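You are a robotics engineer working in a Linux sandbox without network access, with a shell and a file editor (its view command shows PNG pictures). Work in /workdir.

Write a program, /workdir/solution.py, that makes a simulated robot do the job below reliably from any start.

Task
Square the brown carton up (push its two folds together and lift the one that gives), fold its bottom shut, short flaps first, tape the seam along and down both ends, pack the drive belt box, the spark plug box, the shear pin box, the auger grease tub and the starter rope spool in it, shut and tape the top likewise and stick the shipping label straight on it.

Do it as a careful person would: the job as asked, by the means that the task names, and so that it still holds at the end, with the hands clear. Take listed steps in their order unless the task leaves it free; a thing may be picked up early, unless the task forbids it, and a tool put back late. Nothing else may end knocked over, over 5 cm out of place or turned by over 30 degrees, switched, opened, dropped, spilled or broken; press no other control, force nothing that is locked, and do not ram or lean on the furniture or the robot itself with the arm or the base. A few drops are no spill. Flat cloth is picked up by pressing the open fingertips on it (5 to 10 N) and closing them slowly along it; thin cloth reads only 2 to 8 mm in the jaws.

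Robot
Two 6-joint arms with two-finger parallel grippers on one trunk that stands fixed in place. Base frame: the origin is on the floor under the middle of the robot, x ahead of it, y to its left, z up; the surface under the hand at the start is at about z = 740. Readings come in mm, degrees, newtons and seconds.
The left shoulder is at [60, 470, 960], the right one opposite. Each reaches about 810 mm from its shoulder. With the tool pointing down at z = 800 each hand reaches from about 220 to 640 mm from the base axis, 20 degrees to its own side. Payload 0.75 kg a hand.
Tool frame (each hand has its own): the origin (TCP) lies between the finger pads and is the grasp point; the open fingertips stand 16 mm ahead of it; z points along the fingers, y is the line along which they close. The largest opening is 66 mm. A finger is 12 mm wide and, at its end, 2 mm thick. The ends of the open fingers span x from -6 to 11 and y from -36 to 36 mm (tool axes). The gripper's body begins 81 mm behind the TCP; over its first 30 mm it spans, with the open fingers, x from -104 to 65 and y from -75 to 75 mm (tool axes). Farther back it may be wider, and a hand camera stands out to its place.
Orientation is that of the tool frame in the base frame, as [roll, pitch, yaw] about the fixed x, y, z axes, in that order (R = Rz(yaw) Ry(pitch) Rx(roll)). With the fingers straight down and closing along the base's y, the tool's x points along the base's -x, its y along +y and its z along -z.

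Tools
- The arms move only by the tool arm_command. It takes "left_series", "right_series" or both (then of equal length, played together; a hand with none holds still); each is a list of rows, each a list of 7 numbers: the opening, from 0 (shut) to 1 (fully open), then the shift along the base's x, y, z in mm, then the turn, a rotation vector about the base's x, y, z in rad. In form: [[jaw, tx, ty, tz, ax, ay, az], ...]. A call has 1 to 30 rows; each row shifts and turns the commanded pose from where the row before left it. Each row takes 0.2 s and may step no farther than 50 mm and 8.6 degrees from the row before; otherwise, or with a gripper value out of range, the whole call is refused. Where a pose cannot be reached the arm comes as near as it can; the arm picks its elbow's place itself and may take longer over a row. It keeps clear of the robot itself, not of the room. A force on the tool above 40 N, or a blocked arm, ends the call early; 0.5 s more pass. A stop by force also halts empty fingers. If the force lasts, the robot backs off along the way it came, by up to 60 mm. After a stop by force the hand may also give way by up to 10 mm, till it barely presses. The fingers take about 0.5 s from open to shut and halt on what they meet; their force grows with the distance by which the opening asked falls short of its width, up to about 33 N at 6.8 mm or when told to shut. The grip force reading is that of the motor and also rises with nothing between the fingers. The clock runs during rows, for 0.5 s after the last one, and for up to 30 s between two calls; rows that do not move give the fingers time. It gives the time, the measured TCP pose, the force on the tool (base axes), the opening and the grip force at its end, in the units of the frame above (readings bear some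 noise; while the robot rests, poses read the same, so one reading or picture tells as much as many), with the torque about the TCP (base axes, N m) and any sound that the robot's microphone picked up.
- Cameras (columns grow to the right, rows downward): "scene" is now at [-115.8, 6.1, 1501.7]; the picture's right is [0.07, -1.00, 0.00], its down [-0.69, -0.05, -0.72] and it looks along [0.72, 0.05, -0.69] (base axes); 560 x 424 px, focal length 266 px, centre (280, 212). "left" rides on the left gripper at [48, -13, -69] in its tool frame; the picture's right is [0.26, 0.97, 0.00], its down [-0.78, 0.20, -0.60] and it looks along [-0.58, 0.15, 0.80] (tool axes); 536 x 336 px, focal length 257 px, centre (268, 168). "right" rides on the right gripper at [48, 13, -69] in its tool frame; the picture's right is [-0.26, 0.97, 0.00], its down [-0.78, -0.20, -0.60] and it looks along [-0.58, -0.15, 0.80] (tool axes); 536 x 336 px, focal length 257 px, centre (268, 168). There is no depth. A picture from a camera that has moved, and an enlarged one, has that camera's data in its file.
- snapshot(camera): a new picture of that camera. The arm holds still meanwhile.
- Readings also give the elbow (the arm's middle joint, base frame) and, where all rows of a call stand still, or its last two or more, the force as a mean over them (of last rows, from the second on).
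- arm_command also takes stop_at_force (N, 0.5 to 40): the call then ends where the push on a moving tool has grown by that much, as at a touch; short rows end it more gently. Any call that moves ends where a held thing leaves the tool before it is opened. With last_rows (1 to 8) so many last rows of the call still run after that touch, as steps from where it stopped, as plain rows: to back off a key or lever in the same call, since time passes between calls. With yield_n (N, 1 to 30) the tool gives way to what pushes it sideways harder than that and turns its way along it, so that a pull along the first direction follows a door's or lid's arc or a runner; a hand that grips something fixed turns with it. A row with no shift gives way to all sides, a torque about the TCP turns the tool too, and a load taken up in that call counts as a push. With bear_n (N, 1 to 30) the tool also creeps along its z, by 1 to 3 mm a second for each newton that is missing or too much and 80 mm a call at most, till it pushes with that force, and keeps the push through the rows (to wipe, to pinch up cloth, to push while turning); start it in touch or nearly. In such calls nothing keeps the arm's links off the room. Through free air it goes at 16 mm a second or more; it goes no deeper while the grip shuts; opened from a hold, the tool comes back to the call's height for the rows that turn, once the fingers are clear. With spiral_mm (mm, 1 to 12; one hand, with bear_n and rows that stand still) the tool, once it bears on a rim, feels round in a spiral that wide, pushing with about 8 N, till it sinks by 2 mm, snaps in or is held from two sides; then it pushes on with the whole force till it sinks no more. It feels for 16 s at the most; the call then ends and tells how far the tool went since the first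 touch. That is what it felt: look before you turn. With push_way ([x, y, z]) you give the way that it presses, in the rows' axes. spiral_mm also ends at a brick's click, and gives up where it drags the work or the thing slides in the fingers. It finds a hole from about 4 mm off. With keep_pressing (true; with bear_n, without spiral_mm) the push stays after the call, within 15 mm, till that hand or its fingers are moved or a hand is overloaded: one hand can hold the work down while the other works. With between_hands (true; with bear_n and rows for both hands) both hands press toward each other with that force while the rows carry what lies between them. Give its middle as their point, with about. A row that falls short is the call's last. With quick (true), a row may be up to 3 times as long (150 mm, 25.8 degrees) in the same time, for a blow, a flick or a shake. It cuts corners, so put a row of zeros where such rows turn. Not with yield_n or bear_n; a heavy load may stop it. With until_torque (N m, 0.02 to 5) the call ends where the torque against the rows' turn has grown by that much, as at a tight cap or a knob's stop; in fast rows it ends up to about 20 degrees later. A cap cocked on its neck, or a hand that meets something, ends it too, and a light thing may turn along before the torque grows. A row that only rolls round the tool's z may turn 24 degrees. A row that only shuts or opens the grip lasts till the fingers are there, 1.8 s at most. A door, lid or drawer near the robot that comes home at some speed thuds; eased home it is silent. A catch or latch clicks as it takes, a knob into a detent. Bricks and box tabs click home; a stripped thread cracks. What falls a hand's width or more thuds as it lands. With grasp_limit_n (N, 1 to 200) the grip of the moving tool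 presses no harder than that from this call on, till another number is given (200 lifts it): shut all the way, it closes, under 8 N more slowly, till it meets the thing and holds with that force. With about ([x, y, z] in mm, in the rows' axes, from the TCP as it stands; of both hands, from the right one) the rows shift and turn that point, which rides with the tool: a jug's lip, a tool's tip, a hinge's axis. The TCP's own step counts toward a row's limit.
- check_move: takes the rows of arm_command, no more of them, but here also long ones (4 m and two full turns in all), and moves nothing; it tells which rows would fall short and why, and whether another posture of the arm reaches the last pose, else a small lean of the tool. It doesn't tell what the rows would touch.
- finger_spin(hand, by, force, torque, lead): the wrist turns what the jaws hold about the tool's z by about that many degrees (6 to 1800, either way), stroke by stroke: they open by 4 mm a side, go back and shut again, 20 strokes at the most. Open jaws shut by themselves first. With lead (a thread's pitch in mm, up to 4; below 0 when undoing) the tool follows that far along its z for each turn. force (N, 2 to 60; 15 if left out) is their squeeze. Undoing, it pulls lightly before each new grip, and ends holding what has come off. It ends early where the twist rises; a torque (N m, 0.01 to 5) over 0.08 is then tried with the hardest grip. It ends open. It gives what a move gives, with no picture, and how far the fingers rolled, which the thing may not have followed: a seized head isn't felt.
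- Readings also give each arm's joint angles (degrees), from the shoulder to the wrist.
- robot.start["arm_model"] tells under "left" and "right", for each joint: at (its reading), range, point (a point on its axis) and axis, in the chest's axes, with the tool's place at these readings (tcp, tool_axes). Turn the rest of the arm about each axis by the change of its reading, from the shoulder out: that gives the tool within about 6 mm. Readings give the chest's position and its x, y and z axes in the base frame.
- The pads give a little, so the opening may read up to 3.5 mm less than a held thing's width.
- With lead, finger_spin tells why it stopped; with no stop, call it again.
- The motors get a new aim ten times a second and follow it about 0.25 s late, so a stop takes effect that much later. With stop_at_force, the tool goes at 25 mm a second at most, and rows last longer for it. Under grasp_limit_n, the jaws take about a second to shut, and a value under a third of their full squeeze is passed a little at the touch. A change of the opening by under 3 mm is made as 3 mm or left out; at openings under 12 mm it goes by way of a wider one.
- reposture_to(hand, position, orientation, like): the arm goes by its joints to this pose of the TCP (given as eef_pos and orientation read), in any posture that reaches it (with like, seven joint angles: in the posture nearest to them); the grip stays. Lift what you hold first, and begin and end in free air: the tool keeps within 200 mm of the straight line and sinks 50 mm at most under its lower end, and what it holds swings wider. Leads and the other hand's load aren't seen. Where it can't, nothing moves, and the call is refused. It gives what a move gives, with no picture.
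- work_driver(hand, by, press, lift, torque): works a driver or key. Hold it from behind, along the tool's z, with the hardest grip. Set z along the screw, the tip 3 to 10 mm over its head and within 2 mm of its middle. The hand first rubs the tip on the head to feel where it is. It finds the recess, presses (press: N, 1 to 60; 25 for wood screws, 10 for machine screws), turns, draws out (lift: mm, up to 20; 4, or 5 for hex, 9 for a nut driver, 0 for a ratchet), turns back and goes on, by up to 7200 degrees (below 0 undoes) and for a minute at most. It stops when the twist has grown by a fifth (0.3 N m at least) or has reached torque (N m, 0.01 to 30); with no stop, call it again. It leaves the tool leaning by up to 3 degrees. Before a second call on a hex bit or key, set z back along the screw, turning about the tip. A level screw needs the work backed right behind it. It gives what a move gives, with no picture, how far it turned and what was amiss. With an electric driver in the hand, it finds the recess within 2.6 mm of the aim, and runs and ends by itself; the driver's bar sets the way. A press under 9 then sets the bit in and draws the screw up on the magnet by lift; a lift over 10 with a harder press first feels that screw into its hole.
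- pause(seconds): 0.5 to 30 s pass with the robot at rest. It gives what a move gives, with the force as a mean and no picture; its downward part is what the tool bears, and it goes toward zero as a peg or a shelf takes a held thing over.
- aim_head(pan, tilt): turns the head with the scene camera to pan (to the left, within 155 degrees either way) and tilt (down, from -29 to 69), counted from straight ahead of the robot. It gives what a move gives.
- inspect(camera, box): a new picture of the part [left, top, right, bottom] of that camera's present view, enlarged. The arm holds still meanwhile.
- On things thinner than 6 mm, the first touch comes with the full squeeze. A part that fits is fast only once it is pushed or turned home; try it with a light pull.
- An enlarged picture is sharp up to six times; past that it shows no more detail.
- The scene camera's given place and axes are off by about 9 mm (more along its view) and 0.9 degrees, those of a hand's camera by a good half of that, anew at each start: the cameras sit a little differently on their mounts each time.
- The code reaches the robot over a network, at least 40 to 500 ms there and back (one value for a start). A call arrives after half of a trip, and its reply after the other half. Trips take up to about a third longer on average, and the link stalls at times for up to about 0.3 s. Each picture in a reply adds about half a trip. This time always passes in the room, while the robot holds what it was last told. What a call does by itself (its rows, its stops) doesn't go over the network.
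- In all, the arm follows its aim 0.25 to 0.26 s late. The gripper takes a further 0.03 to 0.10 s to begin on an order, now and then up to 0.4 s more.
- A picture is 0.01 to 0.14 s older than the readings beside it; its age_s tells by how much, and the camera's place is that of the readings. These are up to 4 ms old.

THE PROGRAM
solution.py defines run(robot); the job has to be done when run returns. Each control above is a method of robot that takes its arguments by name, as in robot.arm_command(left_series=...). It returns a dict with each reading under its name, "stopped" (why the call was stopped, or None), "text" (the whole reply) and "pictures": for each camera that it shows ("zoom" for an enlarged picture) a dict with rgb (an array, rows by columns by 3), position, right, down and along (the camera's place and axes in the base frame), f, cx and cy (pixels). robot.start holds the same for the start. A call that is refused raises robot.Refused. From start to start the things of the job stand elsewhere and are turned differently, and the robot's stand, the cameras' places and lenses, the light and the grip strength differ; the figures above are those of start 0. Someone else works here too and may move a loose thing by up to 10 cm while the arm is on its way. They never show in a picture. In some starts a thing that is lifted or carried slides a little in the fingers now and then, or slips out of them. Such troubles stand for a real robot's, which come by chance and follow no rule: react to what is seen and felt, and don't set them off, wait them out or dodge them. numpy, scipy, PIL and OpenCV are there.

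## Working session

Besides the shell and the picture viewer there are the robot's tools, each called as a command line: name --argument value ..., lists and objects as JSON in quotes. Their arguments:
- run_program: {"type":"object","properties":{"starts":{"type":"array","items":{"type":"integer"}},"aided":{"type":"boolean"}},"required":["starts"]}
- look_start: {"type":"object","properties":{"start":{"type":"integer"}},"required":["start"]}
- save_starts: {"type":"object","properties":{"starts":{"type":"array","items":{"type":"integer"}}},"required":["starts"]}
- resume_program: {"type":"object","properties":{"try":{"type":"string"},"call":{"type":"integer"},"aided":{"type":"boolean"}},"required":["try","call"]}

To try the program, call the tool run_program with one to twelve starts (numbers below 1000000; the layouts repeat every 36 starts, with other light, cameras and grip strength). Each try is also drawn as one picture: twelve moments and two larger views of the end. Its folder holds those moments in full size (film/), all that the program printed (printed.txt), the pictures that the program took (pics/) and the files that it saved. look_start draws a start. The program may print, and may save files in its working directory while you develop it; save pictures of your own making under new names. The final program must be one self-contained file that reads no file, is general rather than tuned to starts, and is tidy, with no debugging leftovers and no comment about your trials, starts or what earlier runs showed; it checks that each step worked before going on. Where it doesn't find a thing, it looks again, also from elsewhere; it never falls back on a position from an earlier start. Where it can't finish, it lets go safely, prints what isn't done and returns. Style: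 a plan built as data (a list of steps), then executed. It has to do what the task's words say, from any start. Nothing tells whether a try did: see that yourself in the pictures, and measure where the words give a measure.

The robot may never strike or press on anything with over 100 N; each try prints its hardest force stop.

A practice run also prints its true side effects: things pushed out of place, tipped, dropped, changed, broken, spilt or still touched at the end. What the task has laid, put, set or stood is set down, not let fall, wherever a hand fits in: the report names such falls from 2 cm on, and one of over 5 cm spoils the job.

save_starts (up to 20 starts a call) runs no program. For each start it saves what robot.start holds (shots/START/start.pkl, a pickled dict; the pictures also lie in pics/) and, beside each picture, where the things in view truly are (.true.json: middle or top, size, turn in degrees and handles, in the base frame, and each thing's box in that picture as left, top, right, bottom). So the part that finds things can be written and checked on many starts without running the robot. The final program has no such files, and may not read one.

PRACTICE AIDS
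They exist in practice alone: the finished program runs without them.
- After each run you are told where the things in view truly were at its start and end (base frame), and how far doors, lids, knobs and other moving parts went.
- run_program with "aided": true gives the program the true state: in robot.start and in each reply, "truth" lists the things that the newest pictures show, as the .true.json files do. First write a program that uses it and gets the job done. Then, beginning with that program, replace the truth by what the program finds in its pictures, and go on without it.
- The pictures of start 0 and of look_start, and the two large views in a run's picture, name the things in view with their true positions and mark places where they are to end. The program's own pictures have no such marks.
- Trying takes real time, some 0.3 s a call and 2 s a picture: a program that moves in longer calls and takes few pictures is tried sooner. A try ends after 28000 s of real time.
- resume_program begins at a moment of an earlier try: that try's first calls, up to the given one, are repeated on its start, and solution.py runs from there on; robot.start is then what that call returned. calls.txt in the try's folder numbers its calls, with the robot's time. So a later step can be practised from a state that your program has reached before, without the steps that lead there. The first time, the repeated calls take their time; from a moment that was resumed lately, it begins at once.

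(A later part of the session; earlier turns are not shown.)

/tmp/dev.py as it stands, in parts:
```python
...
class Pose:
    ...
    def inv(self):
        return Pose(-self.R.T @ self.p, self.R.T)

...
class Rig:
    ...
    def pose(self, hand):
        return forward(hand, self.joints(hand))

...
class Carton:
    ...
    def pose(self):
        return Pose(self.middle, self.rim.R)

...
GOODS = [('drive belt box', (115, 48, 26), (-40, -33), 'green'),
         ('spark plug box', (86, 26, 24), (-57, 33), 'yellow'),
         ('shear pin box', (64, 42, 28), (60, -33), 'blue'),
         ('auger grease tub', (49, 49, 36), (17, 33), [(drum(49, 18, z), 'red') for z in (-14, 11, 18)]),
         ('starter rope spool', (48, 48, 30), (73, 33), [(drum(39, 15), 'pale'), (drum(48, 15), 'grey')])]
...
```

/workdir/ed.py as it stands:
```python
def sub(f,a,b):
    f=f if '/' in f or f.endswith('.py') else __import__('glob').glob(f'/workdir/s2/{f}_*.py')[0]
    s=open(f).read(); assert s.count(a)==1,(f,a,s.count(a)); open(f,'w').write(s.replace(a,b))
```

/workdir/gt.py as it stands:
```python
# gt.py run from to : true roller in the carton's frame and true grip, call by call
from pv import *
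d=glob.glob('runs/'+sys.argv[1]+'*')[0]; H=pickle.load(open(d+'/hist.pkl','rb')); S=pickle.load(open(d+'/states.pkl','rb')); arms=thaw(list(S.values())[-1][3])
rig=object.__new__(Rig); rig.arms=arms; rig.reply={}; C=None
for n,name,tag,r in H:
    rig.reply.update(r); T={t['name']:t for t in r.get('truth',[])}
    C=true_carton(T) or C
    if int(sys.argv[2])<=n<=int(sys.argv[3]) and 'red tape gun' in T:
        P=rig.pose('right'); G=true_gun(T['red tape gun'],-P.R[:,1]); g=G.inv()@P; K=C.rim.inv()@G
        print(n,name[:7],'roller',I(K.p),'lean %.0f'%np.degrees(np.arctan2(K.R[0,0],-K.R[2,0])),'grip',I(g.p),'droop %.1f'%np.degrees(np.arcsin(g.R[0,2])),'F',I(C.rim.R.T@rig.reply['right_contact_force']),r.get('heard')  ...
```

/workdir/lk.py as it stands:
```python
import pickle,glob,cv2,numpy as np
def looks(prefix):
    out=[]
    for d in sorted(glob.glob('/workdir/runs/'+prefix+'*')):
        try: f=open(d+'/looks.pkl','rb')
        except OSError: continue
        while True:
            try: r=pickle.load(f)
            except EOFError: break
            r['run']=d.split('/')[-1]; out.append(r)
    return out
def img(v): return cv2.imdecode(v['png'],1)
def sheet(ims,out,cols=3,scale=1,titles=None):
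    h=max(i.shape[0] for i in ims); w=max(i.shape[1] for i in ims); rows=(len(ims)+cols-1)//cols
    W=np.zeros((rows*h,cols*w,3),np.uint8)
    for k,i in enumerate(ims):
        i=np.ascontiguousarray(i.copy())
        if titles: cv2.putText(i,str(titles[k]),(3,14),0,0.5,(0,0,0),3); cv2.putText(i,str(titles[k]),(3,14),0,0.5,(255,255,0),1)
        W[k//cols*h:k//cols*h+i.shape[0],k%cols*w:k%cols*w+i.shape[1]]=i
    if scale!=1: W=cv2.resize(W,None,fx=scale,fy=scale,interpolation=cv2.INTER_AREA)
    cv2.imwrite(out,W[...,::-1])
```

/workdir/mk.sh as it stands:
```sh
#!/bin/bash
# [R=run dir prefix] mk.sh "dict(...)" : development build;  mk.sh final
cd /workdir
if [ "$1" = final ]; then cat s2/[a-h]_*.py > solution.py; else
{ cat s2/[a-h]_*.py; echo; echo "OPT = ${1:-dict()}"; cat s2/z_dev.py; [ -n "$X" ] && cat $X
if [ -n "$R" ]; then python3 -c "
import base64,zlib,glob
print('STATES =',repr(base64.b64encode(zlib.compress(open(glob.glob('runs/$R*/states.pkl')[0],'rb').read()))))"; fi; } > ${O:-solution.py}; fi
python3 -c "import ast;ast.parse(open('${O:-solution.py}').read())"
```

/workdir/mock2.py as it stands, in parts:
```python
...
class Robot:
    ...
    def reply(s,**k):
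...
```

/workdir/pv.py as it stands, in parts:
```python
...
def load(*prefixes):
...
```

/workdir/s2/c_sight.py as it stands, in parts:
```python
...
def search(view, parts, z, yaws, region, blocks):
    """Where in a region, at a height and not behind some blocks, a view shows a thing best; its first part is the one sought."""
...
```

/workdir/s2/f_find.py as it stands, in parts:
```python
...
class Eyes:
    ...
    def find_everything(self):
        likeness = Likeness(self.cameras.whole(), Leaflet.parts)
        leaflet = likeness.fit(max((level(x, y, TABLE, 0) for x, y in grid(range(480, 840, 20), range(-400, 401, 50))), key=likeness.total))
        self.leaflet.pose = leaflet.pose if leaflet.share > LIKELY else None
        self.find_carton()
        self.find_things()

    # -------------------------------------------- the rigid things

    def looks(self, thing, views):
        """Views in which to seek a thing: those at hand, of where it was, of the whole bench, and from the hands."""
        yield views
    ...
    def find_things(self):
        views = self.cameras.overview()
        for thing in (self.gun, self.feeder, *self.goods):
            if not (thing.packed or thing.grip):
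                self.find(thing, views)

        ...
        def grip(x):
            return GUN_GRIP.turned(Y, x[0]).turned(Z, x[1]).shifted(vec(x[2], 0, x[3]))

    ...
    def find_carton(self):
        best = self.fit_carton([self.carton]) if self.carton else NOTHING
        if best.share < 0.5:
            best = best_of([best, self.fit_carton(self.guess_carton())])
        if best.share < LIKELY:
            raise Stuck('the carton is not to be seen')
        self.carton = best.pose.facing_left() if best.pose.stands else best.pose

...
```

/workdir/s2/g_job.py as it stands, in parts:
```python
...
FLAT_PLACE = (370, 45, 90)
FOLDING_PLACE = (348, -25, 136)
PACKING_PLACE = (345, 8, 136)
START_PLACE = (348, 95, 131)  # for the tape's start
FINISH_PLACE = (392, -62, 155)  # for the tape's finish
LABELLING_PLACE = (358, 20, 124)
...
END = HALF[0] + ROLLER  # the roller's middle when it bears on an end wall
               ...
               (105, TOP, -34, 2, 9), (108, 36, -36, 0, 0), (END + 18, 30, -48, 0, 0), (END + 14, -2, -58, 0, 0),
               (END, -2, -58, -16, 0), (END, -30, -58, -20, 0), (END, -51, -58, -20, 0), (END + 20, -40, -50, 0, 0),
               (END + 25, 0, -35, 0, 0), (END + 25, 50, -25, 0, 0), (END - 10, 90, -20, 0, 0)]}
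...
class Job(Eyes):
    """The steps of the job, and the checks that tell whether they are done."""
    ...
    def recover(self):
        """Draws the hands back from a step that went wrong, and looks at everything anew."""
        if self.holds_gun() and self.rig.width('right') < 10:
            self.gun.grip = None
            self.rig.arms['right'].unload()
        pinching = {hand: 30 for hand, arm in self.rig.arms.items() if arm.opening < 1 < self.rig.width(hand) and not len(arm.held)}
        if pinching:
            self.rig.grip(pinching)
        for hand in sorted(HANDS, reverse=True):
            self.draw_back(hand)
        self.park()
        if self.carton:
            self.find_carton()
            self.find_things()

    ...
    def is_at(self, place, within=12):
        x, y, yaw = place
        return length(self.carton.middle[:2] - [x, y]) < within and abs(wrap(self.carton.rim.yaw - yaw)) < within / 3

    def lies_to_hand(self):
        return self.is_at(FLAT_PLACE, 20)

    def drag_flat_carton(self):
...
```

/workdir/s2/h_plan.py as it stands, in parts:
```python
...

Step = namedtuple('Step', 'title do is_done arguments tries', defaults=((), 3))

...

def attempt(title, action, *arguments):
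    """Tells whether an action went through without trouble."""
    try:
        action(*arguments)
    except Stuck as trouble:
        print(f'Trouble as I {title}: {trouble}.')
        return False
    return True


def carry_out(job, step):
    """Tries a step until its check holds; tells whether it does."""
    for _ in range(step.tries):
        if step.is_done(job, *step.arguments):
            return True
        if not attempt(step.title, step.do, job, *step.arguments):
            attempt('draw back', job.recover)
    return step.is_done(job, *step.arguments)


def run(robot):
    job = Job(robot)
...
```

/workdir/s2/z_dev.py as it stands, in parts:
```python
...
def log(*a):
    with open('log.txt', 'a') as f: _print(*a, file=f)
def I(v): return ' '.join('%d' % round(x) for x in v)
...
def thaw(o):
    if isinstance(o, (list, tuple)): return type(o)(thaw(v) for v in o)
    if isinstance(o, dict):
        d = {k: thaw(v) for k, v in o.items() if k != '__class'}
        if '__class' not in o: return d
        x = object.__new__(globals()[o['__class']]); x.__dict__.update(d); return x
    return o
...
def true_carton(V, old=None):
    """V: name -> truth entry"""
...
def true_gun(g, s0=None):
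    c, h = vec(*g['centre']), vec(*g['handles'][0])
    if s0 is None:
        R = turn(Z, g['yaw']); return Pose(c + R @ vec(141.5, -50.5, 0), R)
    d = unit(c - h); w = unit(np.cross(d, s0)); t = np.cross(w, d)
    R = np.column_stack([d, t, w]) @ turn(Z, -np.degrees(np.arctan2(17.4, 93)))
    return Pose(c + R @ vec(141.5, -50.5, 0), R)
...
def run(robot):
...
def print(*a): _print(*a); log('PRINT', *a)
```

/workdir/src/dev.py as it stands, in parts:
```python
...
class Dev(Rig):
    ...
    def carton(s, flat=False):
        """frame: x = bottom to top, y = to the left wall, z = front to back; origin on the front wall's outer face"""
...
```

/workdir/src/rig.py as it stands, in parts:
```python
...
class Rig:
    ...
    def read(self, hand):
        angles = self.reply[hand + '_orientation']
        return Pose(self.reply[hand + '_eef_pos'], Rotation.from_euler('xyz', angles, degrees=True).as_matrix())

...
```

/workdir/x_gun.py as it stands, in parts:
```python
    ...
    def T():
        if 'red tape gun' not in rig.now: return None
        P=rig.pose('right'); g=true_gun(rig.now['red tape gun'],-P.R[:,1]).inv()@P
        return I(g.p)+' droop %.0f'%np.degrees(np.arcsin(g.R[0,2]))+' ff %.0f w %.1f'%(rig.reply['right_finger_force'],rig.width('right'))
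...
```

```bash
cd /workdir; grep -n "^== .*tape the" runs/087_start42/log.txt; python3 - <<'EOF'
import re,subprocess
L=open('/workdir/runs/087_start42/log.txt').read().split('\n')
idx=[i for i,l in enumerate(L) if l.startswith('== ')]
for a,b in zip(idx,idx[1:]):
    if 'tape the' in L[a]:
        n0=int(re.search(r'#(\d+)',L[a]).group(1)); n1=int(re.search(r'#(\d+)',L[b]).group(1)); print(L[a])
        o=subprocess.run(f'python3 gt.py 087_start42 {n0} {n1}',shell=True,capture_output=True,text=True); print(o.stdout[:4000],o.stderr[-300:])
EOF
```

```text
198:== 13 tape the bottom from one end #201 t371 real 546
236:== 15 tape the bottom to the other end #237 t436 real 670
504:== 29 tape the top from one end #499 t959 real 1609
543:== 31 tape the top to the other end #536 t1024 real 1794
== 13 tape the bottom from one end #201 t371 real 546
201 inspect roller -276 466 8 lean 38 grip -200 33 -2 droop 31.8 F 2 3 -5 
202 inspect roller -277 465 7 lean 38 grip -200 33 -2 droop 32.1 F 2 3 -5 
203 arm_com roller -276 466 7 lean 38 grip -199 33 -2 droop 32.1 F 2 2 -5 
204 arm_com roller -276 466 7 lean 38 grip -199 33 -2 droop 32.1 F 1 2 -4 
205 inspect roller -276 466 7 lean 38 grip -199 33 -2 droop 32.1 F 1 2 -4 
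206 arm_com roller -278 464 7 lean 38 grip -199 33 -2 droop 32.2 F 1 1 -4 
207 arm_com roller -277 463 5 lean 39 grip -199 33 -2 droop 32.2 F 2 1 -4 
208 arm_com roller -277 463 5 lean 39 grip -199 33 -2 droop 32.2 F 1 1 -4 
209 arm_com roller -166 0 13 lean 50 grip -202 34 -2 droop 33.5 F 3 6 -4 
210 arm_com roller -168 -6 20 lean 51 grip -202 35 -2 droop 33.9 F 3 7 -5 
211 inspect roller -168 -6 20 lean 51 grip -202 35 -2 droop 33.9 F 3 7 -5 
212 arm_com roller -168 2 21 lean 51 grip -202 35 -2 droop 34.0 F 4 7 -6 
213 arm_com roller -140 3 -33 lean 57 grip -201 34 -2 droop 33.9 F 0 -1 -3 
214 arm_com roller -126 6 -39 lean 54 grip -202 35 -2 droop 33.7 F -12 -6 -6 rip
215 arm_com roller -127 5 -36 lean 52 grip -202 34 -2 droop 33.7 F -6 -1 -8 rip
216 arm_com roller -128 8 -18 lean 50 grip -202 35 -2 droop 32.4 F -7 -2 -8 rip
217 arm_com roller -130 7 23 lean 47 grip -202 35 -2 droop 32.3 F 0 -1 -7 
218 arm_com roller -101 1 29 lean 34 grip -202 35 -2 droop 34.4 F 0 -1 -7 
219 arm_com roller -82 4 14 lean 37 grip -203 34 -2 droop 34.3 F -2 0 5 rip
220 arm_com roller -38 1 14 lean 26 grip -203 34 -3 droop 34.8 F -1 -1 -3 rip, rip, rip
221 arm_com roller 8 -3 14 lean 20 grip -202 34 -3 droop 35.1 F -2 6 -1 rip, rip
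222 arm_com roller -22 -2 53 lean 22 grip -203 35 -3 droop 35.1 F 0 0 -7 
223 arm_com roller -69 0 92 lean 36 grip -203 35 -2 droop 34.4 F 2 8 -7 snap
224 arm_com roller -270 460 -5 lean 38 grip -202 33 -2 droop 35.6 F -3 -4 -2 
225 arm_com roller -275 461 -4 lean 38 grip -202 33 -2 droop 35.2 F -3 -4 -3 
226 arm_com roller -276 463 -6 lean 37 grip -203 33 -2 droop 35.7 F -3 -4 -3 
227 inspect roller -276 463 -6 lean 37 grip -203 33 -2 droop 35.7 F -3 -4 -3 
228 inspect roller -276 463 -6 lean 37 grip -203 33 -2 droop 35.7 F -3 -4 -3 
 
== 15 tape the bottom to the other end #237 t436 real 670
237 inspect roller 7 401 -6 lean 45 grip -202 33 -2 droop 36.1 F -2 0 -4 
238 inspect roller 7 401 -6 lean 45 grip -202 33 -2 droop 36.1 F -2 0 -4 
239 arm_com roller 6 404 -6 lean 44 grip -203 33 -2 droop 36.0 F -2 -2 -4 
240 arm_com roller 6 404 -6 lean 44 grip -203 33 -2 droop 36.0 F -2 -1 -4 
241 inspect roller 6 404 -6 lean 44 grip -203 33 -2 droop 36.0 F -2 -1 -4 
242 arm_com roller 5 403 -7 lean 44 grip -203 33 -2 droop 36.5 F -1 -1 -4 
243 arm_com roller 7 404 -6 lean 44 grip -203 33 -2 droop 36.1 F -1 0 -4 
244 arm_com roller 7 404 -6 lean 44 grip -203 33 -2 droop 36.1 F -1 -1 -4 
245 arm_com roller -46 -2 72 lean 1 grip -202 35 -2 droop 36.2 F 2 6 -8 
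246 arm_com roller -47 6 65 lean 1 grip -202 35 -2 droop 36.0 F -3 -7 1 
247 arm_com roller -49 2 75 lean -0 grip -202 35 -2 droop 36.3 F 2 5 -9 
248 arm_com roller -44 5 66 lean 1 grip -202 35 -2 droop 36.0 F -1 0 -1 
249 inspect roller -43 6 65 lean 2 grip -203 35 -2 droop 35.7 F -1 0 -1 
250 arm_com roller -48 3 75 lean -0 grip -202 35 -2 droop 36.0 F 3 7 -8 
251 arm_com roller -49 7 20 lean 0 grip -202 35 -2 droop 36.0 F -4 -8 -2 
252 arm_com roller -42 5 14 lean 0 grip -202 35 -3 droop 35.9 F -3 -1 13 rip
253 arm_com roller 19 10 14 lean -6 grip -203 34 -2 droop 35.9 F -2 -4 7 rip, rip, rip
254 arm_com roller 53 9 14 lean -22 grip -202 34 -3 droop 34.7 F -2 5 1 rip, rip
255 arm_com roller 100 8 14 lean -37 grip -202 35 -3 droop 35.0 F -3 4 0 rip, rip
256 arm_com roller 108 6 37 lean -36 grip -202 35 -3 droop 35.8 F 0 -1 -6 
257 arm_com roller 145 9 33 lean -49 grip -202 35 -4 droop 35.1 F -5 5 -6 
258 arm_com roller 141 9 -4 lean -59 grip -203 35 -3 droop 35.0 F 0 -1 -2 
259 arm_com roller 128 16 -16 lean -51 grip -203 34 -3 droop 32.7 F 10 -7 -4 rip
260 arm_com roller 131 26 -51 lean -48 grip -203 34 -3 droop 29.1 F 5 1 -1 
261 arm_com roller 131 24 -71 lean -48 grip -203 33 -3 droop 29.2 F 5 -1 -1 
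262 arm_com roller 173 24 -52 lean -41 grip -203 34 -3 droop 28.8 F -1 0 -7 
263 arm_com roller 163 9 -6 lean -32 grip -204 35 -3 droop 34.7 F 1 -1 -6 
264 arm_com roller 161 0 47 lean -22 grip -204 35 -3 droop 36.3 F 1 -1 -8 
265 arm_com roller 125 3 86 lean -18 grip -204 36 -3 droop 36.6 F 1 -1 -8 snap
266 arm_com roller -6 399 -22 lean 40 grip -205 33 -3 droop 40.0 F -4 -3 -3 
267 arm_com roller -8 398 -24 lean 39 grip -205 33 -3 droop 41.0 F -3 -3 -3 
268 arm_com roller -6 399 -23 lean 40 grip -205 33 -3 droop 40.2 F -4 -3 -3 
269 inspect roller -6 399 -23 lean 40 grip -205 33 -3 droop 40.2 F -4 -3 -3 
270 inspect roller -6 399 -23 lean 40 grip -205 33 -3 droop 40.2 F -4 -3 -3 
271 inspect roller -6 399 -23 lean 40 grip -205 33 -3 droop 40.2 F -4 -3 -3 
272 inspect roller -6 400 -23 lean 40 grip -205 33 -3 droop 40.2 F -4 -3 -3 
273 inspect roller -6 399 -24 lean 39 grip -205 33 -3 droop 40.6 F -4 -3 -3 
274 inspect roller -6 399 -24 lean 39 grip -205 33 -3 droop 40.6 F -4 -3 -3 
275 inspect roller -7 399 -24 lean 39 grip -205 33 -3 droop 40.6 F -4 -3 -3 
276 arm_com roller -6 402 -23 lean 40 grip -205 33 -3 droop 40.2 F -2 -2 -4 
277 inspect roller -6 402 -23 lean 40 grip -205 33 -3 droop 40.2 F -2 -2 -4 
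278 arm_com roller -5 402 -23 lean 40 grip -205 33 -3 droop 40.2 F -2 -1 -4 
279 arm_com roller -7 401 -25 lean 39 grip -205 33 -3 droop 41.0 F -3 -2 -3 
280 arm_com roller -5 402 -24 lean 39 grip -206 33 -3 droop 40.6 F -2 -1 -4 
281 arm_com roller -44 1 74 lean 1 grip -204 35 -3 droop 40.8 F 3 7 -8 
282 inspect roller -47 1 72 lean 0 grip -205 35 -2 droop 40.6 F 3 7 -8 
283 arm_com roller -51 1 71 lean -0 grip -204 35 -3 droop 41.0 F -1 -3 -1 
284 arm_com roller -51 7 17 lean 0 grip -205 35 -3 droop 40.4 F -4 -8 0 
285 arm_com roller -39 6 13 lean 1 grip -205 35 -3 droop 40.0 F -2 -3 14 rip
286 arm_com roller 23 7 14 lean -4 grip -204 34 -3 droop 40.7 F -2 -5 5 rip, rip
287 arm_com roller 49 8 15 lean -23 grip -204 35 -3 droop 39.7 F -3 5 2 rip
288 arm_com roller 106 6 14 lean -36 grip -204 36 -4 droop 39.7 F -4 5 -2 rip, rip, rip
289 arm_com roller 110 8 40 le 
== 29 tape the top from one end #499 t959 real 1609
499 inspect roller -284 446 53 lean 28 grip -203 33 -6 droop 44.1 F 2 3 -7 
500 inspect roller -285 445 52 lean 28 grip -203 33 -7 droop 44.5 F 2 3 -7 
501 arm_com roller -285 445 53 lean 28 grip -202 33 -6 droop 44.5 F 1 4 -6 
502 arm_com roller -285 445 53 lean 28 grip -203 33 -6 droop 44.5 F 2 3 -5 
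503 arm_com roller -286 446 53 lean 27 grip -203 33 -6 droop 44.5 F 1 3 -5 
504 inspect roller -285 447 53 lean 27 grip -203 33 -6 droop 44.5 F 1 3 -5 
505 arm_com roller -285 446 53 lean 27 grip -203 33 -6 droop 44.5 F 1 2 -7 
506 arm_com roller -285 446 53 lean 27 grip -204 33 -6 droop 44.5 F 2 2 -5 
507 arm_com roller -287 444 53 lean 27 grip -204 32 -6 droop 44.5 F 1 1 -6 
508 arm_com roller -175 1 14 lean 49 grip -203 34 -6 droop 44.4 F 1 4 -2 
509 arm_com roller -167 -3 25 lean 50 grip -203 35 -6 droop 44.4 F -3 -5 -6 
510 inspect roller -166 -3 26 lean 50 grip -202 35 -6 droop 44.4 F -3 -5 -6 
511 arm_com roller -169 2 20 lean 50 grip -204 35 -6 droop 44.4 F 4 7 -4 
512 arm_com roller -138 4 -34 lean 57 grip -203 34 -6 droop 44.3 F 2 3 -2 
513 arm_com roller -126 -2 -37 lean 54 grip -203 34 -6 droop 43.9 F -9 -5 -7 rip
514 arm_com roller -126 -2 -29 lean 53 grip -203 34 -7 droop 45.0 F -7 -7 -8 
515 arm_com roller -126 -3 -10 lean 52 grip -203 35 -7 droop 45.0 F -5 0 -7 rip
516 arm_com roller -132 -11 29 lean 47 grip -203 35 -7 droop 45.5 F 0 -1 -7 
517 arm_com roller -103 -3 26 lean 33 grip -204 35 -7 droop 45.1 F -3 -9 -4 
518 arm_com roller -85 0 14 lean 36 grip -204 34 -6 droop 45.3 F -2 -1 4 rip
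519 arm_com roller -44 -5 15 lean 25 grip -204 34 -7 droop 45.7 F 0 -3 -3 
520 arm_com roller 5 -7 14 lean 18 grip -203 34 -7 droop 45.8 F -3 7 1 rip, rip, rip
521 arm_com roller -26 -7 57 lean 21 grip -204 34 -7 droop 45.2 F 1 -1 -8 
522 arm_com roller -70 -5 91 lean 35 grip -204 34 -7 droop 45.8 F 2 7 -6 snap
523 arm_com roller -283 442 40 lean 28 grip -204 32 -6 droop 46.1 F -2 -3 -2 
524 arm_com roller -292 445 39 lean 28 grip -203 33 -7 droop 46.8 F -3 -5 -3 
525 arm_com roller -291 446 40 lean 28 grip -204 33 -7 droop 46.3 F -2 -3 -3 
526 inspect roller -290 447 40 lean 28 grip -204 33 -7 droop 46.3 F -2 -3 -3 
527 inspect roller -290 446 38 lean 28 grip -204 33 -7 droop 46.7 F -2 -3 -3 
 
== 31 tape the top to the other end #536 t1024 real 1794
536 inspect roller -15 390 38 lean 35 grip -204 33 -6 droop 46.8 F -2 -2 -4 
537 inspect roller -15 390 38 lean 35 grip -204 33 -6 droop 46.8 F -2 -2 -4 
538 arm_com roller -17 389 38 lean 34 grip -204 33 -7 droop 47.1 F -2 -2 -4 
539 arm_com roller -17 389 38 lean 34 grip -204 33 -6 droop 47.1 F -2 -2 -4 
540 inspect roller -16 389 38 lean 34 grip -204 33 -6 droop 47.1 F -2 -2 -4 
541 arm_com roller -17 389 37 lean 34 grip -204 33 -7 droop 47.6 F -2 0 -5 
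542 arm_com roller -15 390 38 lean 34 grip -204 33 -7 droop 47.1 F -2 -1 -4 
543 arm_com roller -15 390 40 lean 35 grip -204 33 -7 droop 46.7 F -3 -1 -5 
544 arm_com roller -50 -3 74 lean 4 grip -204 35 -7 droop 46.9 F 4 6 -7 
545 arm_com roller -45 -4 71 lean 4 grip -203 35 -7 droop 47.0 F -3 -7 -1 
546 inspect roller -45 -3 71 lean 4 grip -203 35 -7 droop 47.0 F -3 -7 -1 
547 arm_com roller -48 -1 75 lean 4 grip -203 34 -6 droop 46.9 F 4 6 -7 
548 arm_com roller -48 2 21 lean 4 grip -203 34 -7 droop 47.2 F -1 0 -2 
549 arm_com roller -39 2 14 lean 5 grip -203 34 -7 droop 46.5 F -4 -3 12 rip
550 arm_com roller 27 5 14 lean 0 grip -204 34 -7 droop 46.7 F -3 -6 3 rip, rip, rip
551 arm_com roller 58 6 13 lean -17 grip -204 34 -8 droop 45.9 F -1 5 4 rip, rip
552 arm_com roller 106 6 13 lean -32 grip -204 35 -8 droop 45.6 F -3 5 1 rip, rip
553 arm_com roller 114 5 40 lean -32 grip -203 35 -7 droop 46.0 F 1 -1 -7 
554 arm_com roller 147 4 33 lean -44 grip -204 35 -7 droop 46.0 F -5 6 -6 
555 arm_com roller 140 6 3 lean -55 grip -204 35 -7 droop 45.6 F -5 5 -4 
556 arm_com roller 127 10 -14 lean -49 grip -205 34 -8 droop 45.2 F 10 -7 -4 rip
557 arm_com roller 127 8 -45 lean -47 grip -205 34 -7 droop 45.5 F 7 0 -2 rip
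558 arm_com roller 126 7 -64 lean -47 grip -205 33 -7 droop 45.6 F 7 0 -2 snap, rip
559 arm_com roller 163 7 -52 lean -40 grip -205 33 -8 droop 46.0 F 3 -5 -6 
560 arm_com roller 173 -4 -2 lean -25 grip -205 33 -8 droop 46.9 F 1 -1 -7 
561 arm_com roller 169 -2 50 lean -16 grip -205 34 -8 droop 47.8 F 0 -1 -7 snap
562 arm_com roller 133 -2 91 lean -12 grip -205 34 -7 droop 47.9 F -1 -1 -6 
563 arm_com roller -32 380 31 lean 29 grip -205 32 -8 droop 52.3 F -5 -3 -3 
564 arm_com roller -30 379 30 lean 29 grip -205 32 -8 droop 52.5 F -4 -3 -4 
565 arm_com roller -28 379 31 lean 30 grip -205 32 -8 droop 52.0 F -3 -2 -3 
566 inspect roller -28 379 31 lean 30 grip -205 32 -8 droop 52.0 F -3 -2 -3 
567 inspect roller -28 379 31 lean 30 grip -205 32 -8 droop 52.0 F -3 -2 -3 
 
```

```bash
cd /workdir; cat > gt.py <<'EOF'
# gt.py run [title part] : true and believed roller in the carton's frame, call by call, during the strokes
from pv import *
d=glob.glob('runs/'+sys.argv[1]+'*')[0]; H=pickle.load(open(d+'/hist.pkl','rb')); S=pickle.load(open(d+'/states.pkl','rb')); arms=thaw(list(S.values())[-1][3])
G_={r['views'][-1]['n']:(thaw(r['after']['gun']).grip,thaw(r['after']['carton'])) for r in looks(sys.argv[1]) if r['kind']=='find_gun_in_hand'}
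rig=object.__new__(Rig); rig.arms=arms; rig.reply={}; C=None; grip=None; last=None
for n,name,tag,r in H:
    rig.reply.update(r); T={t['name']:t for t in r.get('truth',[])}
    C=true_carton(T) or C; grip,BC=G_.get(n,(grip,grip and BC))
    if tag.startswith('tape the') and (len(sys.argv)<3 or sys.argv[2] in tag) and 'red tape gun' in T and name=='arm_command':
        P=rig.pose('right'); G=true_gun(T['red tape gun'],-P.R[:,1]); g=G.inv()@P; K=C.rim.inv()@G; B=BC.rim.inv()@P@grip.inv()
        if K.p[2]>45 or abs(K.p[1])>100: continue
        if tag!=last: print(tag); last=tag
        print(n,'roller',I(K.p),'bel',I(B.p),'lean %.0f'%np.degrees(np.arctan2(K.R[0,0],-K.R[2,0])),'droop %.0f'%np.degrees(np.arcsin(g.R[0,2])),'F',I(C.rim.R.T@rig.reply['right_contact_force']),'rim',I((BC.rim.inv()@C.rim).p),r.get('heard') or '')
EOF
python3 gt.py 087_start42 "other end"
```

```text
tape the bottom to the other end
251 roller -49 7 20 bel -49 -1 18 lean 0 droop 36 F -4 -8 -2 rim 0 0 0 
252 roller -42 5 14 bel -43 -3 12 lean 0 droop 36 F -3 -1 13 rim 0 0 0 rip
253 roller 19 10 14 bel 19 3 13 lean -6 droop 36 F -2 -4 7 rim 0 0 0 rip, rip, rip
254 roller 53 9 14 bel 54 -2 12 lean -22 droop 35 F -2 5 1 rim 0 0 0 rip, rip
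255 roller 100 8 14 bel 101 -2 12 lean -37 droop 35 F -3 4 0 rim 0 0 0 rip, rip
256 roller 108 6 37 bel 109 -2 35 lean -36 droop 36 F 0 -1 -6 rim 0 0 0 
257 roller 145 9 33 bel 144 0 31 lean -49 droop 35 F -5 5 -6 rim 0 0 0 
258 roller 141 9 -4 bel 140 -1 -5 lean -59 droop 35 F 0 -1 -2 rim 0 0 0 
259 roller 128 16 -16 bel 112 0 -3 lean -51 droop 33 F 10 -7 -4 rim 0 0 0 rip
260 roller 131 26 -51 bel 104 0 -32 lean -48 droop 29 F 5 1 -1 rim 0 0 0 
261 roller 131 24 -71 bel 104 -1 -53 lean -48 droop 29 F 5 -1 -1 rim 0 0 0 
262 roller 173 24 -52 bel 145 -4 -36 lean -41 droop 29 F -1 0 -7 rim 0 0 0 
263 roller 163 9 -6 bel 150 -2 0 lean -32 droop 35 F 1 -1 -6 rim 0 0 0 
284 roller -51 7 17 bel -52 0 16 lean 0 droop 40 F -4 -8 0 rim 0 0 0 
285 roller -39 6 13 bel -40 -2 13 lean 1 droop 40 F -2 -3 14 rim 0 0 0 rip
286 roller 23 7 14 bel 20 1 13 lean -4 droop 41 F -2 -5 5 rim 0 0 0 rip, rip
287 roller 49 8 15 bel 50 -1 13 lean -23 droop 40 F -3 5 2 rim 0 0 0 rip
288 roller 106 6 14 bel 106 -4 12 lean -36 droop 40 F -4 5 -2 rim 0 0 0 rip, rip, rip
289 roller 110 8 40 bel 111 -2 39 lean -36 droop 40 F 0 -2 -7 rim 0 0 0 
290 roller 145 9 31 bel 146 -2 29 lean -49 droop 39 F -6 7 -7 rim 0 0 0 
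291 roller 137 7 -3 bel 137 -1 -4 lean -59 droop 40 F 0 -1 -2 rim 0 0 0 
292 roller 128 8 -19 bel 113 -1 -4 lean -51 droop 39 F 10 -7 -3 rim 0 0 0 rip
293 roller 127 9 -50 bel 110 -1 -33 lean -50 droop 39 F 6 -1 -1 rim 0 0 0 rip
294 roller 128 10 -71 bel 109 1 -52 lean -49 droop 39 F 8 -1 -2 rim 0 0 0 
295 roller 165 11 -54 bel 145 -1 -38 lean -43 droop 39 F 0 -1 -8 rim 0 0 0 
296 roller 167 -4 -7 bel 152 -4 1 lean -30 droop 42 F 2 -2 -7 rim 0 0 0 
297 roller 164 -5 45 bel 150 -2 51 lean -21 droop 43 F 1 0 -6 rim 0 0 0 snap
tape the top to the other end
548 roller -48 2 21 bel -49 -1 17 lean 4 droop 47 F -1 0 -2 rim -2 -1 -1 
549 roller -39 2 14 bel -43 -3 9 lean 5 droop 46 F -4 -3 12 rim -2 -1 -1 rip
550 roller 27 5 14 bel 22 1 9 lean 0 droop 47 F -3 -6 3 rim -2 -1 -1 rip, rip, rip
551 roller 58 6 13 bel 54 -1 10 lean -17 droop 46 F -1 5 4 rim -2 -1 -1 rip, rip
552 roller 106 6 13 bel 104 -3 10 lean -32 droop 46 F -3 5 1 rim -2 -1 -1 rip, rip
553 roller 114 5 40 bel 112 -2 36 lean -32 droop 46 F 1 -1 -7 rim -2 -1 -1 
554 roller 147 4 33 bel 145 -3 29 lean -44 droop 46 F -5 6 -6 rim -2 -1 -1 
555 roller 140 6 3 bel 138 -2 -1 lean -55 droop 46 F -5 5 -4 rim -2 -1 -1 
556 roller 127 10 -14 bel 112 1 -6 lean -49 droop 45 F 10 -7 -4 rim -2 -1 -1 rip
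557 roller 127 8 -45 bel 108 2 -35 lean -47 droop 46 F 7 0 -2 rim -2 -1 -1 rip
558 roller 126 7 -64 bel 108 0 -54 lean -47 droop 46 F 7 0 -2 rim -2 -1 -1 snap, rip
559 roller 163 7 -52 bel 143 1 -42 lean -40 droop 46 F 3 -5 -6 rim -2 -1 -1 
560 roller 173 -4 -2 bel 152 -7 2 lean -25 droop 47 F 1 -1 -7 rim -2 -1 -1 
```

```bash
cd /workdir; grep -n -B14 -A16 "missed the spark" runs/087_start37/log.txt | cut -c1-170
```

```text
40-   find #62 0.3s  q -1.00 -0.41 0.92 tape gun 570 -540 769 10 err -2 1 0 0 
41-   find #62 0.3s  q 0.18 -1.00 1.01 label 563 -375 815 0 err -2 0 0 0 
42-   find #62 0.0s  q 0.95 0.95 -1.00 drive belt box 627 227 753 94 err -2 -1 0 0 
43-   find #62 0.0s  q 0.83 0.30 -1.00 spark plug box 301 289 752 116 err -1 -1 0 0 
44-   find #62 0.0s  q 0.74 0.75 -1.00 shear pin box 446 151 754 43 err -2 -2 0 -4 
45-   find #62 0.0s  q -1.00 0.76 -1.00 auger grease tub 599 81 758 0 err -4 -1 0 0 
46-   find #62 0.1s  q 0.86 -1.00 -1.00 starter rope spool 428 545 755 0 err -5 -5 0 0 
47-  #63 |l 302 293 828 e 1 4 4 F 2 -2 3 w55 || 420 -105 746 m90 t2 up0.00 fl [ 0.  0. nan  0.] far [ 0.  0. nan nan] 
48-  #64 |l 300 287 822 e -1 -2 -2 F 1 0 3 w55 
49-   check_place #65 0.0s  Good spark plug box 301 289 752 116 err -1 -1 0 0 
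50-  #66 |l 300 289 785 e -1 0 1 F 0 -2 3 w55 
51-  #67 |l 301 289 748 e 0 0 -1 F 1 -2 2 w55 
52-  #68 |l 300 289 747 e -1 1 -1 F 1 0 2 w0 
53-  #69 |l 299 290 747 e 0 0 0 F 0 0 2 w56 
54:PRINT Trouble as I make room for the carton: the jaws have missed the spark plug box.
55-  #70 |l 299 288 835 e -1 -1 -2 F 0 1 -4 w56 
56-  #71 |l 356 443 1028 e -1 -1 4 F 0 -1 -4 w56 || 420 -105 747 m90 t2 up0.00 fl [nan nan nan  0.] far [nan nan nan  0.] 
57-   find_carton #72 0.4s  q 0.57 418 -105 746 m90 t2 up0.00 fl [0. 0. 0. 0.] | expected 419 -105 746 m90 t2 up0.00 fl [0. 0. 0. 0.] | true 420 -105 747 m90 t2 up-0.00 f
58-   find #75 0.2s  q -1.00 -0.41 0.92 tape gun 570 -540 769 10 err -2 1 0 0 
59-   find #75 0.3s  q 0.18 -1.00 1.01 label 563 -375 815 0 err -2 0 0 0 
60-   find #75 0.1s  q 0.95 0.95 -1.00 drive belt box 627 227 753 94 err -2 -1 0 0 
61-   find #75 0.1s  q 0.82 0.82 -1.00 spark plug box 282 224 752 112 err -2 0 0 -2 
62-   find #75 0.1s  q 0.74 0.76 -1.00 shear pin box 446 151 754 43 err -2 -2 0 -4 
63-   find #75 0.1s  q -1.00 0.76 -1.00 auger grease tub 599 81 758 0 err -4 -1 0 0 
64-   find #75 0.1s  q 0.86 -1.00 -1.00 starter rope spool 428 545 755 0 err -5 -5 0 0 
65-  #76 |l 624 233 826 e 3 -2 -1 F -8 2 1 w66 || 420 -105 746 m90 t2 up0.00 fl [ 0. nan nan  0.] far [ 0.  0. nan nan] 
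66-  #77 |l 621 236 825 e 0 1 -2 F 11 -3 -1 w66 
67-   check_place #78 0.0s  Good drive belt box 627 227 753 94 err -2 -1 0 0 
68-  #79 |l 621 239 786 e 1 2 0 F 2 -2 2 w66 || 420 -105 747 m90 t2 up0.00 fl [ 0. nan nan  0.] far [ 0.  0. nan nan] 
69-  #80 |l 620 236 786 e 0 -1 0 F -9 3 0 w66 
70-  #81 |l 626 227 755 e -2 1 1 F -8 4 3 w66 || 420 -105 746 m90 t2 up0.00 fl [ 0.  0. nan  0.] far [ 0.  0. nan nan] 
```

```bash
cd /workdir; cat > /tmp/e.py <<'EOF'
from ed import sub
sub('g',"(END, -30, -58, -20, 0), (END, -51, -58, -20, 0), (END + 20, -40, -50, 0, 0),","(END, -23, -58, -19, 0), (END, -43, -58, -19, 0), (END + 20, -35, -50, 0, 0),")
sub('g','''        """Draws the hands back from a step that went wrong, and looks at everything anew."""''','''        """Draws the hands back from a step that went wrong, frees them of the gun and looks at everything anew."""''')
sub('g','''            self.find_carton()
            self.find_things()

    def let_go(self):
        """Puts the gun back, if the job ends with it in the hand, and takes the hands clear."""
''','''            self.find_carton()
            self.let_go()
            self.find_things()

    def let_go(self):
        """Puts the gun back, if it is in the hand, and takes the hands clear."""
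''')
sub('g','''        return self.is_at(FLAT_PLACE, 20)
''','''        return not self.carton.is_flat or self.is_at(FLAT_PLACE, 20)
''')
s=open('s2/h_plan.py').read()
a=s.index("Step = namedtuple"); b=s.index("def attempt")
s=s[:a]+'''Step = namedtuple('Step', 'title do is_done arguments tries relies_on', defaults=((), 3, ()))


def after(first, *steps):
    """A step, and others that rely on it: it is checked again whenever one of those runs into trouble."""
    return [first, *(step._replace(relies_on=(first,)) for step in steps)]


def slide(purpose, place, within):
    return Step(f'slide the carton into reach {purpose}', Job.slide_to, Job.is_at, (place, within), 5)


def spread(end):
    return Step(f'spread the long {end} flaps', Job.spread_long_flaps, Job.long_flaps_are_spread)


def shut(end):
    return [Step(f'fold the short {end} flaps down', Job.crease_short_flaps, Job.short_flaps_stay_down),
            Step(f'fold the long {end} flaps', Job.fold_long_flaps, Job.long_flaps_are_folded)]


def tape(end):
    return [*after(slide(f'to start taping its {end}', START_PLACE, 12),
                   Step('take the tape gun', Job.take_gun, Job.holds_gun),
                   Step(f'tape the {end} from one end', Job.tape, Job.is_taped, ('start',), 4)),
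            *after(slide(f'to finish taping its {end}', FINISH_PLACE, 24),
                   Step(f'tape the {end} to the other end', Job.tape, Job.is_taped, ('finish',), 4)),
            Step('put the tape gun back', Job.put_gun_back, Job.has_left_gun)]


PLAN = [Step('calibrate the arms and cameras', Job.calibrate, Job.is_calibrated),
        Step('look over the bench', Job.find_everything, Job.knows_the_bench),
        Step('make room for the carton', Job.put_a_good_aside, Job.goods_are_at_hand, tries=14),
        *after(Step('draw the flat carton into reach', Job.drag_flat_carton, Job.lies_to_hand, tries=6),
               Step('square the carton up', Job.square_up, Job.is_squared)),
        Step('stand it bottom up', Job.stand_up, Job.stands),
        *after(slide('to fold its bottom', FOLDING_PLACE, 16),
               Step('fold the short bottom flaps in', Job.fold_short_flaps_in, Job.short_flaps_are_in),
               spread('bottom'),
               *shut('bottom')),
        *tape('bottom'),
        Step('turn the carton over', Job.turn_over, Job.is_upright, relies_on=(slide('to turn it over', FINISH_PLACE, 24),)),
        *after(slide('to pack it', PACKING_PLACE, 14),
               spread('top'),
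               *(Step(f'pack the {name}', Job.pack, Job.is_packed, (i,), 4) for i, (name, *_) in enumerate(GOODS)),
               *shut('top')),
        *tape('top'),
        *after(Step('slide the carton into reach to label it', Job.slide_to, Job.can_be_labelled, (LABELLING_PLACE, 15), 5),
               Step('take the label', Job.take_label, Job.holds_label)),
        Step('lay the label on the carton', Job.lay_label, Job.label_is_on),
        Step('press the label on', Job.press_label, Job.label_is_pressed)]


'''+s[b:]
s=s.replace('''            attempt('draw back', job.recover)
''','''            attempt('draw back', job.recover)
            for earlier in step.relies_on:
                if not step.is_done(job, *step.arguments):
                    carry_out(job, earlier)
''')
open('s2/h_plan.py','w').write(s)
EOF
python3 /tmp/e.py; python3 mock2.py 11 2 4; ./mk.sh "dict()"; cp -r s2 s2_bak_089
```

```text
-- 11
ALL DONE
   sim 1061 real 21
-- 2
ALL DONE
   sim 1056 real 21
-- 4
ALL DONE
   sim 1072 real 19
```

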